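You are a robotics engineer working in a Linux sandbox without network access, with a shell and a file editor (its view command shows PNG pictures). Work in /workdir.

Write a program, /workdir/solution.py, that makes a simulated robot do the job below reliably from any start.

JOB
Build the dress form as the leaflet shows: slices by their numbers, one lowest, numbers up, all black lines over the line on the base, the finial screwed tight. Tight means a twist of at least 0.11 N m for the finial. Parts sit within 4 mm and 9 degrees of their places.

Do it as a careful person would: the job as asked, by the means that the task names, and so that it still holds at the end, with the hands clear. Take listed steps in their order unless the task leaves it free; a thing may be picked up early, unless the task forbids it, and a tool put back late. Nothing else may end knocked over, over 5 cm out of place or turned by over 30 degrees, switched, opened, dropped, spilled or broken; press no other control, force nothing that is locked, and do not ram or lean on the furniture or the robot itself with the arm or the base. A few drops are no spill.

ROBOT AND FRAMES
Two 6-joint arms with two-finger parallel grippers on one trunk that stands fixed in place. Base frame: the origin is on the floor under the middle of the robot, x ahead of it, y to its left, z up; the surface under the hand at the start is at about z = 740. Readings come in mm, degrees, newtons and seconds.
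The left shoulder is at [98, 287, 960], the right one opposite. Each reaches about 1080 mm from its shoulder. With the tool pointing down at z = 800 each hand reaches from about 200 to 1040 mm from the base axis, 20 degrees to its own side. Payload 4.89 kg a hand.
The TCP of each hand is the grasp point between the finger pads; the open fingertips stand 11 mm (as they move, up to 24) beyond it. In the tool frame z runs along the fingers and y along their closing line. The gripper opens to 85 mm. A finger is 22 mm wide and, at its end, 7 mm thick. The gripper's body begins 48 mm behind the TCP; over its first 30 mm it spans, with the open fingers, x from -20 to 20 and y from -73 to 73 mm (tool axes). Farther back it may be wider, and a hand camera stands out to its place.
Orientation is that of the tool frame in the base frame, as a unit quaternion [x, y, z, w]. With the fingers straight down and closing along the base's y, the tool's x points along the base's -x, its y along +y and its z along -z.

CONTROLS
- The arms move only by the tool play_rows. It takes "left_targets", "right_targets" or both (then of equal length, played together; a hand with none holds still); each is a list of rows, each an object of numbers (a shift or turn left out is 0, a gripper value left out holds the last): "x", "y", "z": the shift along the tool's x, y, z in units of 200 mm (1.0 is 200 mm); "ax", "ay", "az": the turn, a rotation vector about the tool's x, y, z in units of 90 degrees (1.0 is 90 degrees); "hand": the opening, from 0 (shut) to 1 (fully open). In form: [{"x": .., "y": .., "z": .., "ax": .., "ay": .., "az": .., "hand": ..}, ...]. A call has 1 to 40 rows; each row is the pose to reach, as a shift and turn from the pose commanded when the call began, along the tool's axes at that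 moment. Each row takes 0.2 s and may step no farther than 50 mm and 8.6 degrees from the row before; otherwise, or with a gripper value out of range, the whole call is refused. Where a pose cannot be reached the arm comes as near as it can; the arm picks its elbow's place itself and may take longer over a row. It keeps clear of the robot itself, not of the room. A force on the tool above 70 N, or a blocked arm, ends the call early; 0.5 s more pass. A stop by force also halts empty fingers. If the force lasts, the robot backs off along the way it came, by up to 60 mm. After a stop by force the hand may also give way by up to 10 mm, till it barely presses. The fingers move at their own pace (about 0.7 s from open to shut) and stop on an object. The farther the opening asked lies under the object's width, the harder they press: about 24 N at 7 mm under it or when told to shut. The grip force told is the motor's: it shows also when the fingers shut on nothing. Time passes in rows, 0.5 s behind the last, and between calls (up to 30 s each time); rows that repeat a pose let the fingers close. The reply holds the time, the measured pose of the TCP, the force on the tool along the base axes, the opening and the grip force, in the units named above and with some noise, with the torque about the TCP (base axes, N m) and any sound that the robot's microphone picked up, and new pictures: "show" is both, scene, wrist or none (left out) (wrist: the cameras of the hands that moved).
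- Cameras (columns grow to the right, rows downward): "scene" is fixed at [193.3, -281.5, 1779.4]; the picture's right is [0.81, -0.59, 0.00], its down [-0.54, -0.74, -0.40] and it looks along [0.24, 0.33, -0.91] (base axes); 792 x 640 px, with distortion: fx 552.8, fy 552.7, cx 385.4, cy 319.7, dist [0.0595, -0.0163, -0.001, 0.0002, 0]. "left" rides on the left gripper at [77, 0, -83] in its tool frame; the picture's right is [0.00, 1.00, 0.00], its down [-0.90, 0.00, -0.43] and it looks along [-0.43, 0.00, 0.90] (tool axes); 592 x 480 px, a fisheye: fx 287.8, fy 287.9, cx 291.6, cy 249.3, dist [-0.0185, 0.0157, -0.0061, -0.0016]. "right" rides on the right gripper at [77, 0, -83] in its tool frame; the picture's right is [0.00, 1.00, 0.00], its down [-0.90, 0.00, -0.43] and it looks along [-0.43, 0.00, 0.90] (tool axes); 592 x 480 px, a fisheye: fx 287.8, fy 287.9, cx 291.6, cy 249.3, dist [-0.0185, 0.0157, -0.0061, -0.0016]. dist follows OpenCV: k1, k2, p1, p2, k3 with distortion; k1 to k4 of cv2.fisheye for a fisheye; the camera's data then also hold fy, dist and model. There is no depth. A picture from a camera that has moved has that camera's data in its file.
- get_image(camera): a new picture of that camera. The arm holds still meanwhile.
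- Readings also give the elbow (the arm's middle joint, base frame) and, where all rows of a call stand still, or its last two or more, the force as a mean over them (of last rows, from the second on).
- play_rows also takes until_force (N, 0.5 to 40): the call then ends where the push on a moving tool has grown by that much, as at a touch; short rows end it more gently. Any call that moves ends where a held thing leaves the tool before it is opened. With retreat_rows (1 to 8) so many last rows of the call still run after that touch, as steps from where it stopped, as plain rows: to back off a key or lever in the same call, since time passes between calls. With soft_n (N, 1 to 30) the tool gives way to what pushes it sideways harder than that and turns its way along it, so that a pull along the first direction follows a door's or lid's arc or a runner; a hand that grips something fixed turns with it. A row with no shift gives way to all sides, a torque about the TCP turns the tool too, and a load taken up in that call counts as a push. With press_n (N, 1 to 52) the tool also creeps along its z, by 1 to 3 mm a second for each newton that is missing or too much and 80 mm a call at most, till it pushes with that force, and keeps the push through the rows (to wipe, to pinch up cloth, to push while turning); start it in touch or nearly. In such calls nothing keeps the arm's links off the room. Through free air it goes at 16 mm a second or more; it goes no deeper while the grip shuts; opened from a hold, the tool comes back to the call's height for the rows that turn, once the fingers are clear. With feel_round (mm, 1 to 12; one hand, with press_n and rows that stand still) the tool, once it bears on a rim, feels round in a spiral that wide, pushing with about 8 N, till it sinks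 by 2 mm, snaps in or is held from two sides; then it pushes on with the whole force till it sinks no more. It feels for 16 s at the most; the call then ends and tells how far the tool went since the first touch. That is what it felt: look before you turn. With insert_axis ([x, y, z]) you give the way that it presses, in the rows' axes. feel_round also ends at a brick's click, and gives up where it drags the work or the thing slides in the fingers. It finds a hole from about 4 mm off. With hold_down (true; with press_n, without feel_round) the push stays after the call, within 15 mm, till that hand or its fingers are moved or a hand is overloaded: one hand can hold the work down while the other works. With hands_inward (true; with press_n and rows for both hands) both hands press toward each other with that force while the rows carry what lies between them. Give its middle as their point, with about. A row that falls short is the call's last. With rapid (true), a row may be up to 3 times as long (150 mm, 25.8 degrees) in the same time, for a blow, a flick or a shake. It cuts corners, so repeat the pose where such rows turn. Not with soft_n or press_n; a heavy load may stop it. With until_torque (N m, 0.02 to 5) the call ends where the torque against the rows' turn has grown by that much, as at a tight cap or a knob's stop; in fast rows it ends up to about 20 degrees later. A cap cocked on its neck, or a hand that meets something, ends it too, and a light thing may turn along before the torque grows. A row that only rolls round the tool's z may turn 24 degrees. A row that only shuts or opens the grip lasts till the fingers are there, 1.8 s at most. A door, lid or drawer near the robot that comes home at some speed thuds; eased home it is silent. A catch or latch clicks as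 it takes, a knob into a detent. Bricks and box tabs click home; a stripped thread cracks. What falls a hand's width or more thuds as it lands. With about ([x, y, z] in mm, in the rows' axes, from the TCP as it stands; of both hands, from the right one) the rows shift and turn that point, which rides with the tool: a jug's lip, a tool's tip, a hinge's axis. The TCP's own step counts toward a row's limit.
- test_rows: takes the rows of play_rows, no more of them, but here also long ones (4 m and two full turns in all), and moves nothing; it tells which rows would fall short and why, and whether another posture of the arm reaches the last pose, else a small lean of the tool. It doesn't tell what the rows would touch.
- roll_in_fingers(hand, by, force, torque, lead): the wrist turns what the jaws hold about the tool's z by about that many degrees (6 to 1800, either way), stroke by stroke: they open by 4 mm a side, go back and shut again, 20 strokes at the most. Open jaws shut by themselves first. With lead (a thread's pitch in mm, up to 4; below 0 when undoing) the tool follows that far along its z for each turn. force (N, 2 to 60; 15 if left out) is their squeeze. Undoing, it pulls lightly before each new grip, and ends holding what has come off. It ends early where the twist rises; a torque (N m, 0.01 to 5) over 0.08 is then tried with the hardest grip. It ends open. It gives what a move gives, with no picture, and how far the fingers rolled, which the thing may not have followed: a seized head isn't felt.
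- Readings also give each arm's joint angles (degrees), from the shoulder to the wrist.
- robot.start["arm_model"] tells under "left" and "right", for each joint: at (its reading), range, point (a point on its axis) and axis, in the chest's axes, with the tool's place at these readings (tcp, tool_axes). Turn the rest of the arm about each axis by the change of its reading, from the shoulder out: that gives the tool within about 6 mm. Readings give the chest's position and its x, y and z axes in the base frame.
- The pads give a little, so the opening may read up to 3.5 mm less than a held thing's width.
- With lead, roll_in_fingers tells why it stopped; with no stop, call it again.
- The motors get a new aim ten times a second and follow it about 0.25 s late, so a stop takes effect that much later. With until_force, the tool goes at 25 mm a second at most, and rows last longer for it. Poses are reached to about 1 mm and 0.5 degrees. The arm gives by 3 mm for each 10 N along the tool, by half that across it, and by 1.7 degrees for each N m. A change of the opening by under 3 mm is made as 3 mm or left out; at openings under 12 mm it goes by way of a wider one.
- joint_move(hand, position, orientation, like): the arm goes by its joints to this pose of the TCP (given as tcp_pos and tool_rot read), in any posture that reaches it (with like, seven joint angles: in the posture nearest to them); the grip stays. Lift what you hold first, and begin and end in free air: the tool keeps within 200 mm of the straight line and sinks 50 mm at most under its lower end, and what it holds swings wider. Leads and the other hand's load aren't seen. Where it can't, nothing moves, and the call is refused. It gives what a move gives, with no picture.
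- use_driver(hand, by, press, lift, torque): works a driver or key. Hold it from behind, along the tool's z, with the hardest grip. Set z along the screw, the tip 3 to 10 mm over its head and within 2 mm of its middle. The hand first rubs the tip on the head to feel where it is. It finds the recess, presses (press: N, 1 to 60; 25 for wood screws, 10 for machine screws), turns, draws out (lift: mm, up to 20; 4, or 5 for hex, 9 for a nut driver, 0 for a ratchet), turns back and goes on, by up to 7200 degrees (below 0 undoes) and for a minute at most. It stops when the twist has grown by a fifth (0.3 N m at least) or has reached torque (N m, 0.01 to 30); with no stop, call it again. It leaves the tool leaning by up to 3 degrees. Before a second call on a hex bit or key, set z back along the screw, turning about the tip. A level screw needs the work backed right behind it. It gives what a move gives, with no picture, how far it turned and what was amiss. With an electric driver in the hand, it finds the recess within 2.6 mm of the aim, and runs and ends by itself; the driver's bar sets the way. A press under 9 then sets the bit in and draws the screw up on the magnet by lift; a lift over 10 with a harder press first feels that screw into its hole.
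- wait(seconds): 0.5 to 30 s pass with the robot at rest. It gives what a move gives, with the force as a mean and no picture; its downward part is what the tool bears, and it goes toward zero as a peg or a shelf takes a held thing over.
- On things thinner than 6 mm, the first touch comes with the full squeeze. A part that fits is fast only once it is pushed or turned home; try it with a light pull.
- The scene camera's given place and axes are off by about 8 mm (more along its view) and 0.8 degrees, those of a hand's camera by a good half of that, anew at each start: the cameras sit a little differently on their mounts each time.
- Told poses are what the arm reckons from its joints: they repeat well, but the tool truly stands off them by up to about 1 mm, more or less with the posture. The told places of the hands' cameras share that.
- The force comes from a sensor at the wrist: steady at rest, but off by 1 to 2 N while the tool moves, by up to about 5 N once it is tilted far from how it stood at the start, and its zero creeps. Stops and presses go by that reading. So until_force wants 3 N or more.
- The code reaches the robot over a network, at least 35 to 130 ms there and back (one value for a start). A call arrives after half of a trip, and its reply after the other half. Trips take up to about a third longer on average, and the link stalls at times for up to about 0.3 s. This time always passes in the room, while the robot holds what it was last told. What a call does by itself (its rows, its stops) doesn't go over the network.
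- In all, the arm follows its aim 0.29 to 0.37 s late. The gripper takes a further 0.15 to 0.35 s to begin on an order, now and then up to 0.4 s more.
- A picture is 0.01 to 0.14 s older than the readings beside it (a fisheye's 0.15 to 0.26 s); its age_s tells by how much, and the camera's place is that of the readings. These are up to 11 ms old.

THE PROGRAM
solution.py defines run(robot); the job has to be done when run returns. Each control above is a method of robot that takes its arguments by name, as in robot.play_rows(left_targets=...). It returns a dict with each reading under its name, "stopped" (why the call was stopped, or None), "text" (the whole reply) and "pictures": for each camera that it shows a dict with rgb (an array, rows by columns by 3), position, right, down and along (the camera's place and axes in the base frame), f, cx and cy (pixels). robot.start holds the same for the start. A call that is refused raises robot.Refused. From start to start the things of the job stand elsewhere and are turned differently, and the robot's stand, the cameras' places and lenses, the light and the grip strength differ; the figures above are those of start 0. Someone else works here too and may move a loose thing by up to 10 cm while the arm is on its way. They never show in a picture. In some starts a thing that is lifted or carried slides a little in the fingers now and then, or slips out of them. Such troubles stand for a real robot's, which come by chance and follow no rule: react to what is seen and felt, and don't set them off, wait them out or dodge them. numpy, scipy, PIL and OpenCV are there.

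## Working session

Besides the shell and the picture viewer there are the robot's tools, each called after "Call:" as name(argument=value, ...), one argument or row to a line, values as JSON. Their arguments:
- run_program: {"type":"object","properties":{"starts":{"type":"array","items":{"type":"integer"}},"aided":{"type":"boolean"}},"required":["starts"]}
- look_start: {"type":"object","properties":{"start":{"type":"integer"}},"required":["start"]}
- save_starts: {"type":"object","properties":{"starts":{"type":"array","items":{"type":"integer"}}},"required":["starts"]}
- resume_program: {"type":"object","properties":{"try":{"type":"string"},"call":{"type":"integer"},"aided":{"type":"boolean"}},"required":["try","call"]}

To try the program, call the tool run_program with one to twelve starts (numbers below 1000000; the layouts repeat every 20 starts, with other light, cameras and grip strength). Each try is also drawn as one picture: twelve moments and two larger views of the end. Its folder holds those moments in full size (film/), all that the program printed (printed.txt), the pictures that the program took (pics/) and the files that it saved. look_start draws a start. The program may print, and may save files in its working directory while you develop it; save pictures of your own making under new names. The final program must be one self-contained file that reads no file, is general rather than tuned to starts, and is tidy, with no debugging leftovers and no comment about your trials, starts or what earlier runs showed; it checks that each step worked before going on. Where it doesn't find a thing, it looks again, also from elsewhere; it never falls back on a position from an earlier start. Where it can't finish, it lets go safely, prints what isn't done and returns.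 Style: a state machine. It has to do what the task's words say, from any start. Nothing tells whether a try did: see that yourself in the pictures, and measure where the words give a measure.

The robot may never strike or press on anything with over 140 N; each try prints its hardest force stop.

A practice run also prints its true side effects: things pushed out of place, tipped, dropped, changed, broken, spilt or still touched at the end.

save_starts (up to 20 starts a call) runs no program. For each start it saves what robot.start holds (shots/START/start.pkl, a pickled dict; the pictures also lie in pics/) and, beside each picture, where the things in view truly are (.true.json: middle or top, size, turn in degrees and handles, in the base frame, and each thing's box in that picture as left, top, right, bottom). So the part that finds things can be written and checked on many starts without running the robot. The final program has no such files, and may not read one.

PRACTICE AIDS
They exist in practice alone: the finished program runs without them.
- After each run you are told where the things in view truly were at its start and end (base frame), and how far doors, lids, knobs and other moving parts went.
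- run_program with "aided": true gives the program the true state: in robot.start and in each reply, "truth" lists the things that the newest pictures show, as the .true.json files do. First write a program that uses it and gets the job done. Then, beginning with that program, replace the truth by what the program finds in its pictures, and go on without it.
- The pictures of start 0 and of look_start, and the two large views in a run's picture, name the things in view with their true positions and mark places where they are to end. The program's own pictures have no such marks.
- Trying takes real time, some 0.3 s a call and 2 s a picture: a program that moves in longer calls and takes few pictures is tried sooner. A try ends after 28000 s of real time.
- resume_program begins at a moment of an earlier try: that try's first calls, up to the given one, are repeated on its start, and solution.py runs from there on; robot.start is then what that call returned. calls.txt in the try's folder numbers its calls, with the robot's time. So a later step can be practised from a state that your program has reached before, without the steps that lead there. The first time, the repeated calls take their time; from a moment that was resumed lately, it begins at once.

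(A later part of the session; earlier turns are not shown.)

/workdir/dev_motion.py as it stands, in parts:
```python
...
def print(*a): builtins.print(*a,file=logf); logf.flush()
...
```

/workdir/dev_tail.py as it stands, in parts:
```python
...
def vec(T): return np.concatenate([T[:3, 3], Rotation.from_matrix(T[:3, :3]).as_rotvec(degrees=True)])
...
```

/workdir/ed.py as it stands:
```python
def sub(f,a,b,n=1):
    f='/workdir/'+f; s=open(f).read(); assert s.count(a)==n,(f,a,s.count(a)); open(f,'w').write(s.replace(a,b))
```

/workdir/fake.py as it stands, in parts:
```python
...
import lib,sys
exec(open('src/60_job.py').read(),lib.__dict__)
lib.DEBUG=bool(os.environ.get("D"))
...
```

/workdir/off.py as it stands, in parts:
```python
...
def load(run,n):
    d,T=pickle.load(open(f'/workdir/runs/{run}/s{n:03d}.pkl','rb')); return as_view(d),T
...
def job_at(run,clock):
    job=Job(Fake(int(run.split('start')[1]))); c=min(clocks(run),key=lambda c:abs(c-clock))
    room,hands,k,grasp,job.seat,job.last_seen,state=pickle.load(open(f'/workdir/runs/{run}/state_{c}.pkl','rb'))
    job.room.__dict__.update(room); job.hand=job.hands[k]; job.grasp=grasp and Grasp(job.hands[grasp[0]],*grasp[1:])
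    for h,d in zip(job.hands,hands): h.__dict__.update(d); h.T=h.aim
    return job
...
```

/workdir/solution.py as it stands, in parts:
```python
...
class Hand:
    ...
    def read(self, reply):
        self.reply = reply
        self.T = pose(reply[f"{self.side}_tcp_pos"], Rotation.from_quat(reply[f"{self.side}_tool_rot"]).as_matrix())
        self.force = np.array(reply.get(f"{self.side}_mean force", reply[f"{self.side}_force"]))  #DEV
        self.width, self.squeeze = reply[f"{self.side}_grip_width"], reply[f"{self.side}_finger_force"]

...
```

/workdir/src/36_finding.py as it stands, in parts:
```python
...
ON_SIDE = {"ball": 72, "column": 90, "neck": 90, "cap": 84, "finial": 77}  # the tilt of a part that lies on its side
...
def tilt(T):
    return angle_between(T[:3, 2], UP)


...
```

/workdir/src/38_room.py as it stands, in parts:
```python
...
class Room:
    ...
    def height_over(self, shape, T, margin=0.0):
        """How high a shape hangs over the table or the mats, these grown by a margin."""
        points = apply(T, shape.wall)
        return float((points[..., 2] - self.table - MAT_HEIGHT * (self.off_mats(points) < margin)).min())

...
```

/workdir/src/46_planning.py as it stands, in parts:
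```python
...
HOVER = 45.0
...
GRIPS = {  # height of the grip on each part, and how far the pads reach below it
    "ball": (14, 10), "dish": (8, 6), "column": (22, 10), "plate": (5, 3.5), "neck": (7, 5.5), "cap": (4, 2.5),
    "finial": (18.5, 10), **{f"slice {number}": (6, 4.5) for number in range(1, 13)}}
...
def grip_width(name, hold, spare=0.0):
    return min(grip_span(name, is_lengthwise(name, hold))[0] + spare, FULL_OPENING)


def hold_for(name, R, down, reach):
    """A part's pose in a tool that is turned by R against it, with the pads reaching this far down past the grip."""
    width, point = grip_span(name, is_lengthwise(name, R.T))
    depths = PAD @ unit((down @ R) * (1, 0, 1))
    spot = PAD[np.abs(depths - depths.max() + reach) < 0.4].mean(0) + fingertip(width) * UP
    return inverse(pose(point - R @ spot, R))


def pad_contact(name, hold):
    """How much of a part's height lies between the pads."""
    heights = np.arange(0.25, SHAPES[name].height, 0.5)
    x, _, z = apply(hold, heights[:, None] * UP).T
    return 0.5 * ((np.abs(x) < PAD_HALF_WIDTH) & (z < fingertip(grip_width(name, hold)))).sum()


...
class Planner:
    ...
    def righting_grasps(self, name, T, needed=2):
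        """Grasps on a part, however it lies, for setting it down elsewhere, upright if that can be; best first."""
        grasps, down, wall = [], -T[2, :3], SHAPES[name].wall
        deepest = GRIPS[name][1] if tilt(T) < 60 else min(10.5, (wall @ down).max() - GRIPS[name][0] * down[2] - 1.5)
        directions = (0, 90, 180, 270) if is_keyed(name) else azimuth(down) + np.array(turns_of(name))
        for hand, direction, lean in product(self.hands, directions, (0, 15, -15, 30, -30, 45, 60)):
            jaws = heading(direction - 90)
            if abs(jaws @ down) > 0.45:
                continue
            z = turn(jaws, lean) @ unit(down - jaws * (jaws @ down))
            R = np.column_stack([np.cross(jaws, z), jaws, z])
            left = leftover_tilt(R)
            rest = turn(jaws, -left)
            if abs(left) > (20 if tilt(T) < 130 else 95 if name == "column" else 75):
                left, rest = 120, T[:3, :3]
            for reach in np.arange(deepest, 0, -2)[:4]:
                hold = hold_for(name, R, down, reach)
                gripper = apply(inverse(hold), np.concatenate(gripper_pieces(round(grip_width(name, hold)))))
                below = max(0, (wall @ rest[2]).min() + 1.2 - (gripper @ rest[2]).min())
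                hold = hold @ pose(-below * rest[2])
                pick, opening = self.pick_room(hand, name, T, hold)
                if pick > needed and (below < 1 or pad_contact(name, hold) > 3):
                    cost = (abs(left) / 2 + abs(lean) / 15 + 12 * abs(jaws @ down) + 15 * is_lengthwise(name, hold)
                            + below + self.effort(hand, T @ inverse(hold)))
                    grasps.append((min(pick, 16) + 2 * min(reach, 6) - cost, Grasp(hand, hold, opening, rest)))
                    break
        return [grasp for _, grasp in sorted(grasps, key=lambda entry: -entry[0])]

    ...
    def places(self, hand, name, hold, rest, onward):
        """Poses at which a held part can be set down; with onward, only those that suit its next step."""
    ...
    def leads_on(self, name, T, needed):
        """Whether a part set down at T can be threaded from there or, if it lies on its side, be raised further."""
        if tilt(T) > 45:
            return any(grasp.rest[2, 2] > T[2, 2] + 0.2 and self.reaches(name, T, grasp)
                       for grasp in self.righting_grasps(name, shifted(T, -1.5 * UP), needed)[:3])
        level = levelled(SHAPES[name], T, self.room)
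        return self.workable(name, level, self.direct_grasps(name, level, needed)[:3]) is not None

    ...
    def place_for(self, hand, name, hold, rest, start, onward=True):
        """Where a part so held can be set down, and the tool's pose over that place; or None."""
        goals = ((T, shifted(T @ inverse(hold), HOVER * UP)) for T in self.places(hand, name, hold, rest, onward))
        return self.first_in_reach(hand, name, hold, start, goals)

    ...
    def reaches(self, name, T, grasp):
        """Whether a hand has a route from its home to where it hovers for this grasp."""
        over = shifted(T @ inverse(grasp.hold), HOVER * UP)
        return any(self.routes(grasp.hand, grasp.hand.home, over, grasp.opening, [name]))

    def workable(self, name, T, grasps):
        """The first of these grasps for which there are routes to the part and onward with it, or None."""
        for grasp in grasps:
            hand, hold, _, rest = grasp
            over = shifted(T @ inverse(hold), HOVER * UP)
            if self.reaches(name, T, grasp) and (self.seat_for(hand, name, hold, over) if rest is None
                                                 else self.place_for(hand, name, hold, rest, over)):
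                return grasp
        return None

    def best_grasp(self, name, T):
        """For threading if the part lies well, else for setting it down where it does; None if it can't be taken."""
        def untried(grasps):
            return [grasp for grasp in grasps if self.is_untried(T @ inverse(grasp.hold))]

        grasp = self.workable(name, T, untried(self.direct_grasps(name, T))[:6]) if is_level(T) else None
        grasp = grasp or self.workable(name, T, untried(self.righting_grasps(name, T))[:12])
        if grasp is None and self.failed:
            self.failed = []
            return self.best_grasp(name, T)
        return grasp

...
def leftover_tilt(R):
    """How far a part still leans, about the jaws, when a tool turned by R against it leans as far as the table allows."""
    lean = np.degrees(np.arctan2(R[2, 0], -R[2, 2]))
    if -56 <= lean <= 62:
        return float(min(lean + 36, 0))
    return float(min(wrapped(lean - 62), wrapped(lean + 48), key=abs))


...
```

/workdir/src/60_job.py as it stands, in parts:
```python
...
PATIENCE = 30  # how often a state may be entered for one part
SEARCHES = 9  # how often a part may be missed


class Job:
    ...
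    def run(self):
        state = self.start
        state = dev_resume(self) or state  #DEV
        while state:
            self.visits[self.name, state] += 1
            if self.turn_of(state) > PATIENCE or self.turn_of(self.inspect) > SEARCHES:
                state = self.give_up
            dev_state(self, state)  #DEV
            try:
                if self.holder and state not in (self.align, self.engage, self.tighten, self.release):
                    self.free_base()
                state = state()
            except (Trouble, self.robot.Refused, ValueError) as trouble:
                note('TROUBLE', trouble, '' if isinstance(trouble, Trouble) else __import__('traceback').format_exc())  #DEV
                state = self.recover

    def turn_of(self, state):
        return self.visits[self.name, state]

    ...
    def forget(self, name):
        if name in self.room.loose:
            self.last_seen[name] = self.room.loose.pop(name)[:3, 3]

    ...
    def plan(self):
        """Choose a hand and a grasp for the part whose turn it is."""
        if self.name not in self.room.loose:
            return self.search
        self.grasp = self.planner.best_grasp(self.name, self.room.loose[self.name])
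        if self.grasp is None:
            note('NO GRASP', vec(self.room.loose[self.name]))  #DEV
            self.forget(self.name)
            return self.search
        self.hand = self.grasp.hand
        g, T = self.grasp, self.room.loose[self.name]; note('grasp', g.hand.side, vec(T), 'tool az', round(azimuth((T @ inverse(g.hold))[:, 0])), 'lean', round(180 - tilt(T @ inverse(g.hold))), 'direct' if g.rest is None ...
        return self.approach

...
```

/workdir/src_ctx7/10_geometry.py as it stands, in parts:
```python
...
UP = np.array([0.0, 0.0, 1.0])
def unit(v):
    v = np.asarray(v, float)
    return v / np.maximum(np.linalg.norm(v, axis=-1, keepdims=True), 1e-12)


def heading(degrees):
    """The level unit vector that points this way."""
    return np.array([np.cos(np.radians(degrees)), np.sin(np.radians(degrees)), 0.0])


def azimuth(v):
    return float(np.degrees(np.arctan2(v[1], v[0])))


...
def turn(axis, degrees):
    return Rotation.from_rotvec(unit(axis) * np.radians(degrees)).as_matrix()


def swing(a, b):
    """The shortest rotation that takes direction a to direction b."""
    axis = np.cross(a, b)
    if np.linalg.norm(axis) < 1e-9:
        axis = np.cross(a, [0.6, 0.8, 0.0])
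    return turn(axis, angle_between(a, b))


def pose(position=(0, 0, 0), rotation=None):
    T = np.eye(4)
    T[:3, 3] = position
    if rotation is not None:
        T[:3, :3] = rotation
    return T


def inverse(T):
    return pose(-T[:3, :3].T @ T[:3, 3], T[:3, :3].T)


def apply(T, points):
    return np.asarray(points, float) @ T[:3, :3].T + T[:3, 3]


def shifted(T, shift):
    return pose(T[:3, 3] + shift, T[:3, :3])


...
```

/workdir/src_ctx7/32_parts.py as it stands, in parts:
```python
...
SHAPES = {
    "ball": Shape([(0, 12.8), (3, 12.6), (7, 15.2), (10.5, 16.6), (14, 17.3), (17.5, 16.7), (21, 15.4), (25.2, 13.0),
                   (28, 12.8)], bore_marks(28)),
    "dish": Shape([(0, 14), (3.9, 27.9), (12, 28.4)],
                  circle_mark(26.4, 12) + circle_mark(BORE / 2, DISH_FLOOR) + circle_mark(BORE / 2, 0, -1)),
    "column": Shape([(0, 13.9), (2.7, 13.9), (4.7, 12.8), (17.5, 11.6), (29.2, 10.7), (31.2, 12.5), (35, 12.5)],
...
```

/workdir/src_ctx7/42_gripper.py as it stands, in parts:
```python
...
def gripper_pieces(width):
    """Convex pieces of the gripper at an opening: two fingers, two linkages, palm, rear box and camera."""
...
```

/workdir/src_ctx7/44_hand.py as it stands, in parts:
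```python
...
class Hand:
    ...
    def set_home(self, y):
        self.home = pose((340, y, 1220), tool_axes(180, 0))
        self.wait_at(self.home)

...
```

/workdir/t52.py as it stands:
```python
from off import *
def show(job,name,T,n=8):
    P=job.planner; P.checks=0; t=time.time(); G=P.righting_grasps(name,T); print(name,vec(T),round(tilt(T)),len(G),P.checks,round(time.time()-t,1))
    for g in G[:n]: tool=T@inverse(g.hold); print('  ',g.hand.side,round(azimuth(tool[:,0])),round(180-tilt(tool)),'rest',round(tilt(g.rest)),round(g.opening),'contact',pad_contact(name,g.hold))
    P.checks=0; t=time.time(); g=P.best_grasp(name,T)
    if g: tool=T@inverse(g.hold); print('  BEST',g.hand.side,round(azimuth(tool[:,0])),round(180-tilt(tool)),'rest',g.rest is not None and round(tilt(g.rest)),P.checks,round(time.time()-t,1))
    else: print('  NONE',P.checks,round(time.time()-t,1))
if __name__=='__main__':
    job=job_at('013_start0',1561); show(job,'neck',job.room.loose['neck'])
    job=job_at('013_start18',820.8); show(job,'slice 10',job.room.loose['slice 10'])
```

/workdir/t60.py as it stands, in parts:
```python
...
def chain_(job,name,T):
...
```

```bash
cd /workdir && cat > t62.py <<'EOF'
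from t60 import *
def case(c):
    run,d,name,T=pickle.load(open(f'tmp/case{c}.pkl','rb')); job=job_at(run,0); job.room.__dict__.update(d); job.hands[1].set_home(np.clip(job.room.wall + 230, -480, -320))
    for h in job.hands: h.aim=h.home; h.part=None
    job.room.loose[name]=T
    return job,name,T
if __name__=='__main__':
  for c in sys.argv[1:]:
    job,name,T=case(c); P=job.planner; print(c,name,vec(T))
    for g in P.righting_grasps(name,T)[:6]:
        tool=T@inverse(g.hold); over=shifted(tool,HOVER*UP); g.hand.aim=over
        pl=list(islice(P.places(g.hand,name,g.hold,g.rest,False),5))
        print('  ',g.hand.side,round(azimuth(tool[:,0])),round(180-tilt(tool)),'rest',round(tilt(g.rest)),'contact',pad_contact(name,g.hold),'reaches',P.reaches(name,T,g),'places',len(pl),'route',P.place_for(g.hand,name,g.hold,g.rest,over,False) is not None,'leads',[P.leads_on(name,x,5) for x in pl])
EOF
timeout 500 python3 t62.py 1_40 2_158 2_162
```

```text
1_40 cap [ 444.56 -383.85  757.    172.52   51.35    0.  ]
   right -57 0 rest 180 contact 7.5 reaches True places 5 route True leads [False, False, False, False, False]
   right -77 0 rest 180 contact 7.5 reaches True places 5 route True leads [False, False, False, False, False]
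   right -97 0 rest 180 contact 7.5 reaches True places 5 route True leads [False, False, False, False, False]
   right -117 0 rest 180 contact 7.5 reaches True places 5 route True leads [False, False, False, False, False]
   right -137 0 rest 180 contact 7.5 reaches True places 5 route True leads [False, False, False, False, False]
   right -157 0 rest 180 contact 7.5 reaches True places 5 route True leads [False, False, False, False, False]
2_158 plate [ 240.17 -313.78  750.46 -162.63   73.63   -4.11]
   right 40 30 rest 177 contact 6.5 reaches True places 5 route True leads [False, False, False, False, False]
   right -140 30 rest 177 contact 6.5 reaches True places 5 route True leads [False, False, False, False, False]
   right -141 45 rest 177 contact 7.0 reaches True places 5 route True leads [False, False, False, False, False]
   left -47 30 rest 177 contact 6.5 reaches True places 5 route True leads [False, False, False, False, False]
   left 40 30 rest 177 contact 6.5 reaches True places 5 route True leads [False, False, False, False, False]
   left -141 45 rest 177 contact 7.0 reaches True places 5 route True leads [False, False, False, False, False]
2_162 slice 6 [506.57 102.04 761.25 148.8   49.75 -10.58]
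   left -170 62 rest 156 contact 9.5 reaches True places 5 route True leads [False, False, False, False, False]
   left 128 21 rest 156 contact 9.0 reaches True places 5 route True leads [False, False, False, False, False]
   left -52 21 rest 156 contact 9.0 reaches True places 5 route True leads [False, False, False, False, False]
   left -47 33 rest 156 contact 7.5 reaches True places 5 route True leads [False, False, False, False, False]
   left 133 33 rest 156 contact 7.5 reaches True places 5 route True leads [False, False, False, False, False]
   left -42 47 rest 156 contact 10.0 reaches True places 5 route True leads [False, False, False, False, False]
```

```bash
cd /workdir && cat > t63.py <<'EOF'
from t62 import *
job,name,T=case('1_40'); P=job.planner; room=job.room; shape=SHAPES[name]; wall=shape.wall
for tl,yaw in ((180,0),(84,90),(72,90),(100,90)):
    T=pose((320,-28,760),turn(UP,yaw)@turn([0,1,0],-tl)); T=shifted(T,-room.height_over(shape,T)*UP); room.loose[name]=T; down=-T[2,:3]
    G=P.righting_grasps(name,T); print(tl,[(round(180-tilt(T@inverse(g.hold))),round(tilt(g.rest)),pad_contact(name,g.hold)) for g in G[:5]])
    deepest=min(10.5,(wall@down).max()-GRIPS[name][0]*down[2]-1.5)
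    for direction,lean in product((azimuth(down),azimuth(down)+180),(30,45,60)):
        jaws=heading(direction-90); z=turn(jaws,lean)@unit(down-jaws*(jaws@down)); R=np.column_stack([np.cross(jaws,z),jaws,z]); left=leftover_tilt(R); rest=turn(jaws,-left)
        if abs(left)>95: continue
        out=[]
        for reach in np.arange(deepest,0,-2)[:4]:
            hold=hold_for(name,R,down,reach); gr=apply(inverse(hold),np.concatenate(gripper_pieces(round(grip_width(name,hold)))))
            below=max(0,(wall@rest[2]).min()+1.2-(gr@rest[2]).min()); hold=hold@pose(-below*rest[2]); gr=apply(T@inverse(hold),np.concatenate(gripper_pieces(round(grip_width(name,hold)))))
            out.append((float(reach.round(1)),round(float(below),1),float(pad_contact(name,hold)),round(float(gr[:,2].min()-740),1)))
        print('   ',round(direction),lean,round(left),out)
EOF
timeout 300 python3 t63.py
```

```text
180 [(0, 180, np.float64(7.5)), (0, 180, np.float64(7.5)), (0, 180, np.float64(7.5)), (0, 180, np.float64(7.5)), (0, 180, np.float64(7.5))]
    -180 45 -87 [(3.5, 3.6, 4.0, 1.3), (1.5, 3.7, 2.0, 3.2)]
    -180 60 -72 [(3.5, 4.8, 5.0, 0.0), (1.5, 4.2, 1.5, 2.2)]
    0 45 -87 [(3.5, 3.6, 4.0, 1.3), (1.5, 3.7, 2.0, 3.2)]
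    0 60 -72 [(3.5, 4.8, 5.0, 0.0), (1.5, 4.2, 1.5, 2.2)]
84 [(30, 0, np.float64(5.5)), (15, 7, np.float64(8.0)), (15, 7, np.float64(8.0)), (30, 18, np.float64(8.5)), (35, 18, np.float64(4.0))]
    -180 30 52 [(10.5, 0.6, 9.0, 3.5), (8.5, 0.0, 9.0, 5.0), (6.5, 0.0, 9.0, 7.0), (4.5, 0.0, 9.0, 9.0)]
    -180 45 67 [(10.5, 0.0, 9.0, 3.1), (8.5, 0.0, 9.0, 5.0), (6.5, 0.0, 9.0, 7.0), (4.5, 0.0, 9.0, 9.1)]
    -180 60 82 [(10.5, 0.0, 9.0, 3.0), (8.5, 0.0, 9.0, 5.0), (6.5, 0.0, 9.0, 7.0), (4.5, 0.0, 9.0, 9.0)]
    0 30 -18 [(10.5, 4.9, 8.5, 5.0), (8.5, 5.1, 6.0, 7.1), (6.5, 5.4, 4.0, 9.2), (4.5, 5.7, 1.5, 11.3)]
    0 45 -3 [(10.5, 11.1, 3.0, 4.8), (8.5, 10.8, 1.5, 6.7), (6.5, 10.5, 0.0, 8.6), (4.5, 10.1, 0.0, 10.7)]
    0 60 0 [(10.5, 13.3, 3.0, 4.4), (8.5, 12.0, 2.5, 6.2), (6.5, 10.7, 1.5, 8.1), (4.5, 9.2, 0.5, 9.9)]
72 [(15, 0, np.float64(7.5)), (30, 0, np.float64(4.0)), (15, 0, np.float64(7.5)), (30, 6, np.float64(5.0)), (15, 9, np.float64(9.0))]
    -180 30 40 [(10.5, 1.9, 9.0, 4.8), (8.5, 0.0, 9.0, 5.2), (6.5, 0.0, 9.0, 7.2), (4.5, 0.0, 9.0, 9.2)]
    -180 45 55 [(10.5, 0.0, 9.0, 3.3), (8.5, 0.0, 9.0, 5.2), (6.5, 0.0, 9.0, 7.2), (4.5, 0.0, 8.5, 9.3)]
    -180 60 70 [(10.5, 0.0, 9.0, 3.2), (8.5, 0.0, 9.0, 5.2), (6.5, 0.0, 9.0, 7.2), (4.5, 0.0, 8.5, 9.2)]
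    0 30 -6 [(10.5, 7.4, 5.0, 6.2), (8.5, 7.6, 3.0, 8.3), (6.5, 7.9, 1.5, 10.4), (4.5, 8.2, 0.0, 12.5)]
    0 45 0 [(10.5, 10.4, 3.0, 6.5), (8.5, 9.8, 2.0, 8.2), (6.5, 9.2, 1.0, 10.0), (4.5, 8.5, 0.0, 11.9)]
    0 60 0 [(10.5, 10.8, 5.0, 6.5), (8.5, 9.2, 4.5, 8.0), (6.5, 7.5, 4.5, 9.5), (4.5, 5.6, 4.0, 10.9)]
100 [(30, 8, np.float64(9.0)), (60, 4, np.float64(4.0)), (45, 19, np.float64(7.0)), (60, 4, np.float64(4.0)), (30, 8, np.float64(9.0))]
    -180 30 68 [(10.5, 0.0, 9.0, 3.7), (8.5, 0.0, 9.0, 5.8), (6.5, 0.0, 9.0, 7.7), (4.5, 0.0, 8.0, 9.7)]
    -180 45 83 [(10.5, 0.0, 9.0, 3.8), (8.5, 0.0, 9.0, 5.8), (6.5, 0.0, 9.0, 7.7), (4.5, 0.0, 8.0, 9.8)]
    0 30 -22 [(10.5, 5.1, 9.0, 4.8), (8.5, 5.8, 8.0, 7.0), (6.5, 6.5, 3.0, 9.1), (4.5, 7.3, 0.0, 11.3)]
    0 45 -19 [(10.5, 7.7, 7.0, 5.0), (8.5, 7.4, 5.0, 6.9), (6.5, 7.1, 3.0, 8.8), (4.5, 6.8, 1.0, 10.9)]
    0 60 -4 [(10.5, 14.2, 4.0, 2.3), (8.5, 13.3, 2.0, 4.4), (6.5, 12.4, 0.5, 6.4), (4.5, 11.4, 0.0, 8.6)]
```

```bash
cd /workdir && python3 - <<'EOF'
from ed import sub
P='src/46_planning.py'
sub(P,"""            if abs(left) > (20 if tilt(T) < 130 else 95 if name == "column" else 75):
                left, rest = 120, T[:3, :3]
""","""            if abs(left) > (20 if tilt(T) < 130 else 95 if name in ON_SIDE else 75):
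                left, rest = 120, T[:3, :3] if tilt(T) < 130 else swing(T[:3, 2], -UP) @ T[:3, :3]
""")
sub(P,"self.righting_grasps(name, shifted(T, -1.5 * UP), needed)[:3])","self.righting_grasps(name, shifted(T, -1.5 * (tilt(T) < 130) * UP), needed)[:3])")
sub(P,"untried(self.righting_grasps(name, T))[:12])","untried(self.righting_grasps(name, T))[:9])")
sub('src/60_job.py',"""            self.forget(self.name)
            return self.search
""","""            self.forget(self.name)
            return self.inspect
""")
EOF
cat > t64.py <<'EOF'
from t62 import *
for c in sys.argv[1:]:
    job,name,T=case(c); print(c,end=' '); chain_(job,name,T)
EOF
timeout 560 python3 t64.py 1_40 2_158 2_162 2_71 1_35 2_29 1_57
```

```text
1_40 cap r az-117 lean45 room22 ->87 at 323,-28 | r az120 lean30 room22 ->0 at 323,-28 | r az-90 lean55 room17 5632 5
2_158 plate r az40 lean30 room16L ->180 at 358,-96 | r az-19 lean60 room4 ->72 at 358,-96 | r az120 lean55 room21 2405 2
2_162 slice 6 l az-159 lean48 room2 ->180 at 372,42 | l az67 lean60 room20 ->72 at 372,42 | l az60 lean55 room22 3218 3
2_71 cap NONE 87377 66
1_35 slice 3 r az-155 lean15 room22 ->180 at 372,42 | l az86 lean60 room19 ->72 at 372,42 | l az180 lean0 room22 ->0 at 372,42 | l az30 lean55 room22 3655 3
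2_29 plate r az-163 lean3 room2L ->180 at 543,-21 | r az-42 lean60 room20 ->72 at 543,-21 | r az120 lean55 room21 2687 2
1_57 slice 10 NONE 196 0
```

```bash
cd /workdir && python3 - <<'EOF'
from ed import sub
P='src/46_planning.py'
sub(P,"def workable(self, name, T, grasps):","def workable(self, name, T, grasps, onward=True):")
sub(P,"""                                                 else self.place_for(hand, name, hold, rest, over)):""","""                                                 else self.place_for(hand, name, hold, rest, over, onward)):""")
sub(P,"""        grasp = grasp or self.workable(name, T, untried(self.righting_grasps(name, T))[:9])
""","""        for onward in (True, False):
            grasp = grasp or self.workable(name, T, untried(self.righting_grasps(name, T))[:9], onward)
""")
J='src/60_job.py'
sub(J,"""            if self.turn_of(state) > PATIENCE or self.turn_of(self.inspect) > SEARCHES:
""","""            if self.turn_of(state) > PATIENCE or self.turn_of(self.inspect) > SEARCHES or self.planner.checks > CHECKS:
""")
sub(J,"SEARCHES = 9  # how often a part may be missed","SEARCHES = 9  # how often a part may be missed\nCHECKS = 600000  # how many poses the planner may check in all")
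EOF
timeout 560 python3 t64.py 2_71; n=$(grep -n 'TROUBLE out of reach' runs/014_start31/log.txt | head -1 | cut -d: -f1); sed -n "$((n-8)),$((n+4))p" runs/014_start31/log.txt | grep -v snap | cut -c1-260; grep -c ORACLE runs/014*/log.txt | tr '\n' ' '; grep -h '^finial seen' runs/014*/log.txt;  grep -h '^twist.*stopped' runs/014*/log.txt | sed 's/.*fingers rolled//' | cut -c1-90
```

```text
2_71 grasp right [ 304.68  127.12  748.     -0.     -0.   -171.41] tool az 9 lean 55 direct 57 
== slice 12 approach 1049.1 cpu 54
r 10  [294.07 125.01 816.77] err [-0.17  0.09 -1.47  0.02 -0.03 -0.43] F [0.1 0.1 2.2] w 57.2 0.1 t 1052.3  
seen [ 0.24 -0.09  0.    0.    0.   -1.14] 0.55 True
reads 0.96 0.13
== slice 12 grip 1052.3 cpu 54
r 9 {'until_force': 4} [294.2 125.2 777.3] err [0. 0. 0. 0. 0. 0.] F [-0.7  0.1  2.4] w 57.2 0.0 t 1055.0 out of reach right hand out of reach, approached as far as the arm can: row 9 (row 9: the arm would meet the robot's body; short by 6.0 mm and 0.0 degrees
TROUBLE out of reach 
== slice 12 recover 1055.0 cpu 54
r 2  [294.2 125.2 777.3] err [ 0.    0.    0.    0.05  0.   -0.1 ] F [-0.57  0.12  2.04] w 57.2 0.0 t 1056.2  
r 7  [237.35 117.55 817.42] err [-0.55  0.25 -0.02  0.05  0.   -0.1 ] F [0.1 0.1 1.7] w 57.2 0.2 t 1058.3  
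== slice 12 plan 1058.3 cpu 54
runs/014_start0/log.txt:1 runs/014_start18/log.txt:6 runs/014_start21/log.txt:0 runs/014_start30/log.txt:0 runs/014_start31/log.txt:0 runs/014_start32/log.txt:0 runs/014_start33/log.txt:6 runs/014_start35/log.txt:0 runs/014_start37/log.txt:0 runs/014_start39/log.txt:0 runs/014_start5/log.txt:6 runs/014_start9/log.txt:6 finial seen [-0.82  0.58  1.52 -0.    0.    0.  ] 0.51 True
finial seen [-0.39 -0.64  1.17 -0.01  0.   -0.  ] 0.44 True
finial seen [-0.4  -0.16  1.83  0.01 -0.    0.  ] 0.58 True
finial seen [0.1  0.24 1.09 0.   0.   0.  ] 0.53 True
finial seen [ 0.38 -0.12  1.68 -0.   -0.    0.  ] 0.52 True
finial seen [0.03 1.06 1.   0.01 0.   0.  ] 0.56 True
finial seen [-0.16  0.28  1.88  0.01 -0.   -0.  ] 0.51 True
finial seen [ 0.    0.87  1.62 -0.    0.   -0.  ] 0.49 True
finial seen [-0.83 -0.29  1.79  0.    0.    0.  ] 0.44 True
: 669.0 | strokes: 7 | stopped: the twist at the wrist rose to the torque asked for
: 671.0 | strokes: 7 | stopped: the twist at the wrist rose to the torque asked for
: 678.0 | strokes: 7 | stopped: the twist at the wrist rose to the torque asked for
: 677.0 | strokes: 7 | stopped: the twist at the wrist rose to the torque asked for
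: 671.0 | strokes: 7 | stopped: the twist at the wrist rose to the torque asked for
: 671.0 | strokes: 7 | stopped: the twist at the wrist rose to the torque asked for
: 679.0 | strokes: 7 | stopped: the twist at the wrist rose to the torque asked for
: 671.0 | strokes: 7 | stopped: the twist at the wrist rose to the torque asked for
: 678.0 | strokes: 7 | stopped: the twist at the wrist rose to the torque asked forTraceback (most recent call last):
  File "/workdir/t64.py", line 3, in <module>
    job,name,T=case(c); print(c,end=' '); chain_(job,name,T)
                                          ~~~~~~^^^^^^^^^^^^
  File "/workdir/t60.py", line 11, in chain_
    T=P.place_for(g.hand,name,g.hold,g.rest,over)[0]; out[-1]+=f' ->{tilt(T):.0f} at {T[0,3]:.0f},{T[1,3]:.0f}'
      ~~~~~~~~~~~~~~~~~~~~~~~~~~~~~~~~~~~~~~~~~~~^^^
TypeError: 'NoneType' object is not subscriptable
```

```bash
cd /workdir && cat > head.py <<'EOF'
"""Build the dress form: thread its parts on the base's rod in the leaflet's order and screw the finial tight.

The hand cameras survey the table and fit a model of each part to its outline. A state machine (Job) then takes the
parts one by one, stands upright what lies badly, threads it by sight and touch, and checks that it sits. A part that
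has been moved or has slipped out of the fingers is looked for again. Lengths are in mm and angles in degrees; a pose
is a 4 x 4 matrix, in the robot's base frame unless said otherwise.
"""

from collections import Counter, namedtuple
from contextlib import suppress
from functools import cached_property, lru_cache, partial
from itertools import combinations, islice, product, takewhile

import cv2
import numpy as np
from scipy.spatial.distance import cdist
from scipy.spatial.transform import Rotation

EOF
cat > final.sh <<'EOF'
#!/bin/sh
# final build into $1 (default solution.py)
out=${1:-solution.py}
cat head.py src/*.py | grep -v '#DEV$' | python3 -c "import sys; print(sys.stdin.read().rstrip())" > $out; python3 -m py_compile $out
EOF
chmod +x final.sh; ./final.sh tmp/final.py; wc tmp/final.py; python3 lint.py tmp/final.py | cut -c1-300; awk 'length>120 {print NR": "$0}' tmp/final.py; python3 -m pyflakes tmp/final.py; python3 -m pycodestyle --max-line-length=120 tmp/final.py | head; grep -n 'note(\|snap(\|vec(T\|keep_room\|dev_' tmp/final.py
```

```text
  2086  13569 107576 tmp/final.py
unused local shared_spots along_columns
unused local shared_spots along_rows
unused local circle_mark z
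unused local circle_mark facing
unused local circle_mark step
unused local box_mark shade
unused local box_mark facing
unused local box_mark start
unused local edges eye
unused local best_views around
unused local bores hole
unused local bores blue
unused local find_base disc
unused local find_base rim
unused local find_line middle
unused local find_mat grey
unused local find_mat spots
unused local raised_spots sift
unused local label_picture place
unused local read_label y0
unused local read_label y1
unused local shows_number T
unused local shows_number view
unused local fit_anyhow spot
unused local fit_anyhow views
unused local find_parts tried
unused local rests outward
unused local rests middle
unused local prism spacing
unused local prism rim
unused local steps A
unused local steps B
unused local steps pace
unused local path pace
unused local threading_room hold
unused local threading_room seat
unused local rated_seats hand
unused local rated_seats hold
unused local lookouts back
unused local run trouble
unused local search shift
unused local see_rod members
unused local see_rod ahead
undefined []
unused ['run', 'slice_shape']
unused attrs []
unknown self attrs []
long [668, 702, 744, 867, 944, 948, 1193, 1400, 1567, 1741]
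668:     seen = [np.ma.masked_array(tones[..., 1] - tones[..., 2], ~valid) for tones, valid in (v.plan(sheet) for v in views)]
702:     "3": [(-29, 34, -18, 49, 2, 53, 22, 46, 28, 28, 18, 9, -5, 3, 20, -4, 31, -25, 22, -45, 0, -51, -21, -46, -31, -32)],
744:     faces = [Shape([(SLICE_HEIGHT - 0.1, 0.1), (SLICE_HEIGHT, 0.1)], SHAPES[name].marks) for name in ("slice 1", "slice 12")]
867:               for direction in ((0, 45, 90, 135) if name == "plate" else (0,)) for choice in tried(name, spot, direction)])
944:         gaps = [(self.off_leaflet(points) - radii).min() - 4, (np.linalg.norm(points - self.camera, axis=1) - radii).min() - 70]
948:             near = np.linalg.norm(points - apply(T, shape.middle), axis=1) - radii < shape.radius + shape.height / 2 + 40
1193:         stopped = self.call([self.arm.between(self.aim, goal, (k + 1) / count) for k in range(count)], until_force=force)
1400:             room = min([closed] + [self.clearance(hand, shifted(tool, lift * UP), opening, [name]) for lift in (0, 20, HOVER)])
1567:     """How far a part still leans, about the jaws, when a tool turned by R against it leans as far as the table allows."""
1741:         mats, room.leaflet = [find_mat(self.views, room.base, side) for side in (1, -1)], find_leaflet(self.views, room.base)
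python3.13: No module named pyflakes
python3.13: No module named pycodestyle
```

```bash
cd /workdir && ls && wc -l src/* && cat mk.sh final.sh && cat head.py && awk 'length>120{print FILENAME": "FNR": "length}' src/*.py
```

```text
__pycache__
cal_cache.py
dev.py
dev_motion.py
dev_tail.py
ed.py
exp.py
fake.py
final.sh
head.py
head_dev.py
lib.py
lint.py
m1.py
m2.py
m3.py
m4.py
meas.py
mk.sh
mont.py
off.py
pics
runs
seq.py
shots
solution.py
src
src_ctx5
src_ctx7
start0
t1.py
t10.py
t11.py
t12.py
t13.py
t14.py
t15.py
t16.py
t17.py
t18.py
t19.py
t2.py
t20.py
t21.py
t3.py
t30.py
t31.py
t32.py
t33.py
t34.py
t35.py
t36.py
t37.py
t38.py
t39.py
t4.py
t40.py
t41.py
t42.py
t43.py
t44.py
t45.py
t46.py
t47.py
t48.py
t49.py
t5.py
t50.py
t51.py
t52.py
t53.py
t54.py
t55.py
t56.py
t57.py
t58.py
t59.py
t6.py
t60.py
t61.py
t62.py
t63.py
t64.py
t7.py
t8.py
t9.py
t_fing.py
t_fing2.py
tmp
z.py
    78 src/10_geometry.py
   153 src/20_camera.py
   157 src/30_shapes.py
    58 src/32_parts.py
   103 src/33_plan.py
   109 src/35_surroundings.py
   199 src/36_finding.py
   117 src/38_room.py
    69 src/40_kinematics.py
    33 src/42_gripper.py
   159 src/44_hand.py
   335 src/46_planning.py
   535 src/60_job.py
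  2105 total
#!/bin/sh
# dev build: ./mk.sh [extra.py]
cat head_dev.py src/*.py dev_tail.py $1 > solution.py; python3 -m py_compile solution.py
#!/bin/sh
# final build into $1 (default solution.py)
out=${1:-solution.py}
cat head.py src/*.py | grep -v '#DEV$' | python3 -c "import sys; print(sys.stdin.read().rstrip())" > $out; python3 -m py_compile $out
"""Build the dress form: thread its parts on the base's rod in the leaflet's order and screw the finial tight.

The hand cameras survey the table and fit a model of each part to its outline. A state machine (Job) then takes the
parts one by one, stands upright what lies badly, threads it by sight and touch, and checks that it sits. A part that
has been moved or has slipped out of the fingers is looked for again. Lengths are in mm and angles in degrees; a pose
is a 4 x 4 matrix, in the robot's base frame unless said otherwise.
"""

from collections import Counter, namedtuple
from contextlib import suppress
from functools import cached_property, lru_cache, partial
from itertools import combinations, islice, product, takewhile

import cv2
import numpy as np
from scipy.spatial.distance import cdist
from scipy.spatial.transform import Rotation

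src/35_surroundings.py: 103: 121
src/36_finding.py: 28: 121
src/36_finding.py: 71: 125
src/36_finding.py: 196: 123
src/38_room.py: 74: 128
src/38_room.py: 78: 121
src/44_hand.py: 59: 417
src/44_hand.py: 107: 121
src/44_hand.py: 137: 164
src/46_planning.py: 156: 127
src/46_planning.py: 323: 122
src/60_job.py: 47: 124
src/60_job.py: 168: 125
src/60_job.py: 214: 329
src/60_job.py: 230: 128
src/60_job.py: 279: 200
src/60_job.py: 325: 226
src/60_job.py: 403: 159
src/60_job.py: 472: 169
src/60_job.py: 483: 147
```

```bash
cd /workdir; cat ed.py
```

```text
def sub(f,a,b,n=1):
    f='/workdir/'+f; s=open(f).read(); assert s.count(a)==n,(f,a,s.count(a)); open(f,'w').write(s.replace(a,b))
```

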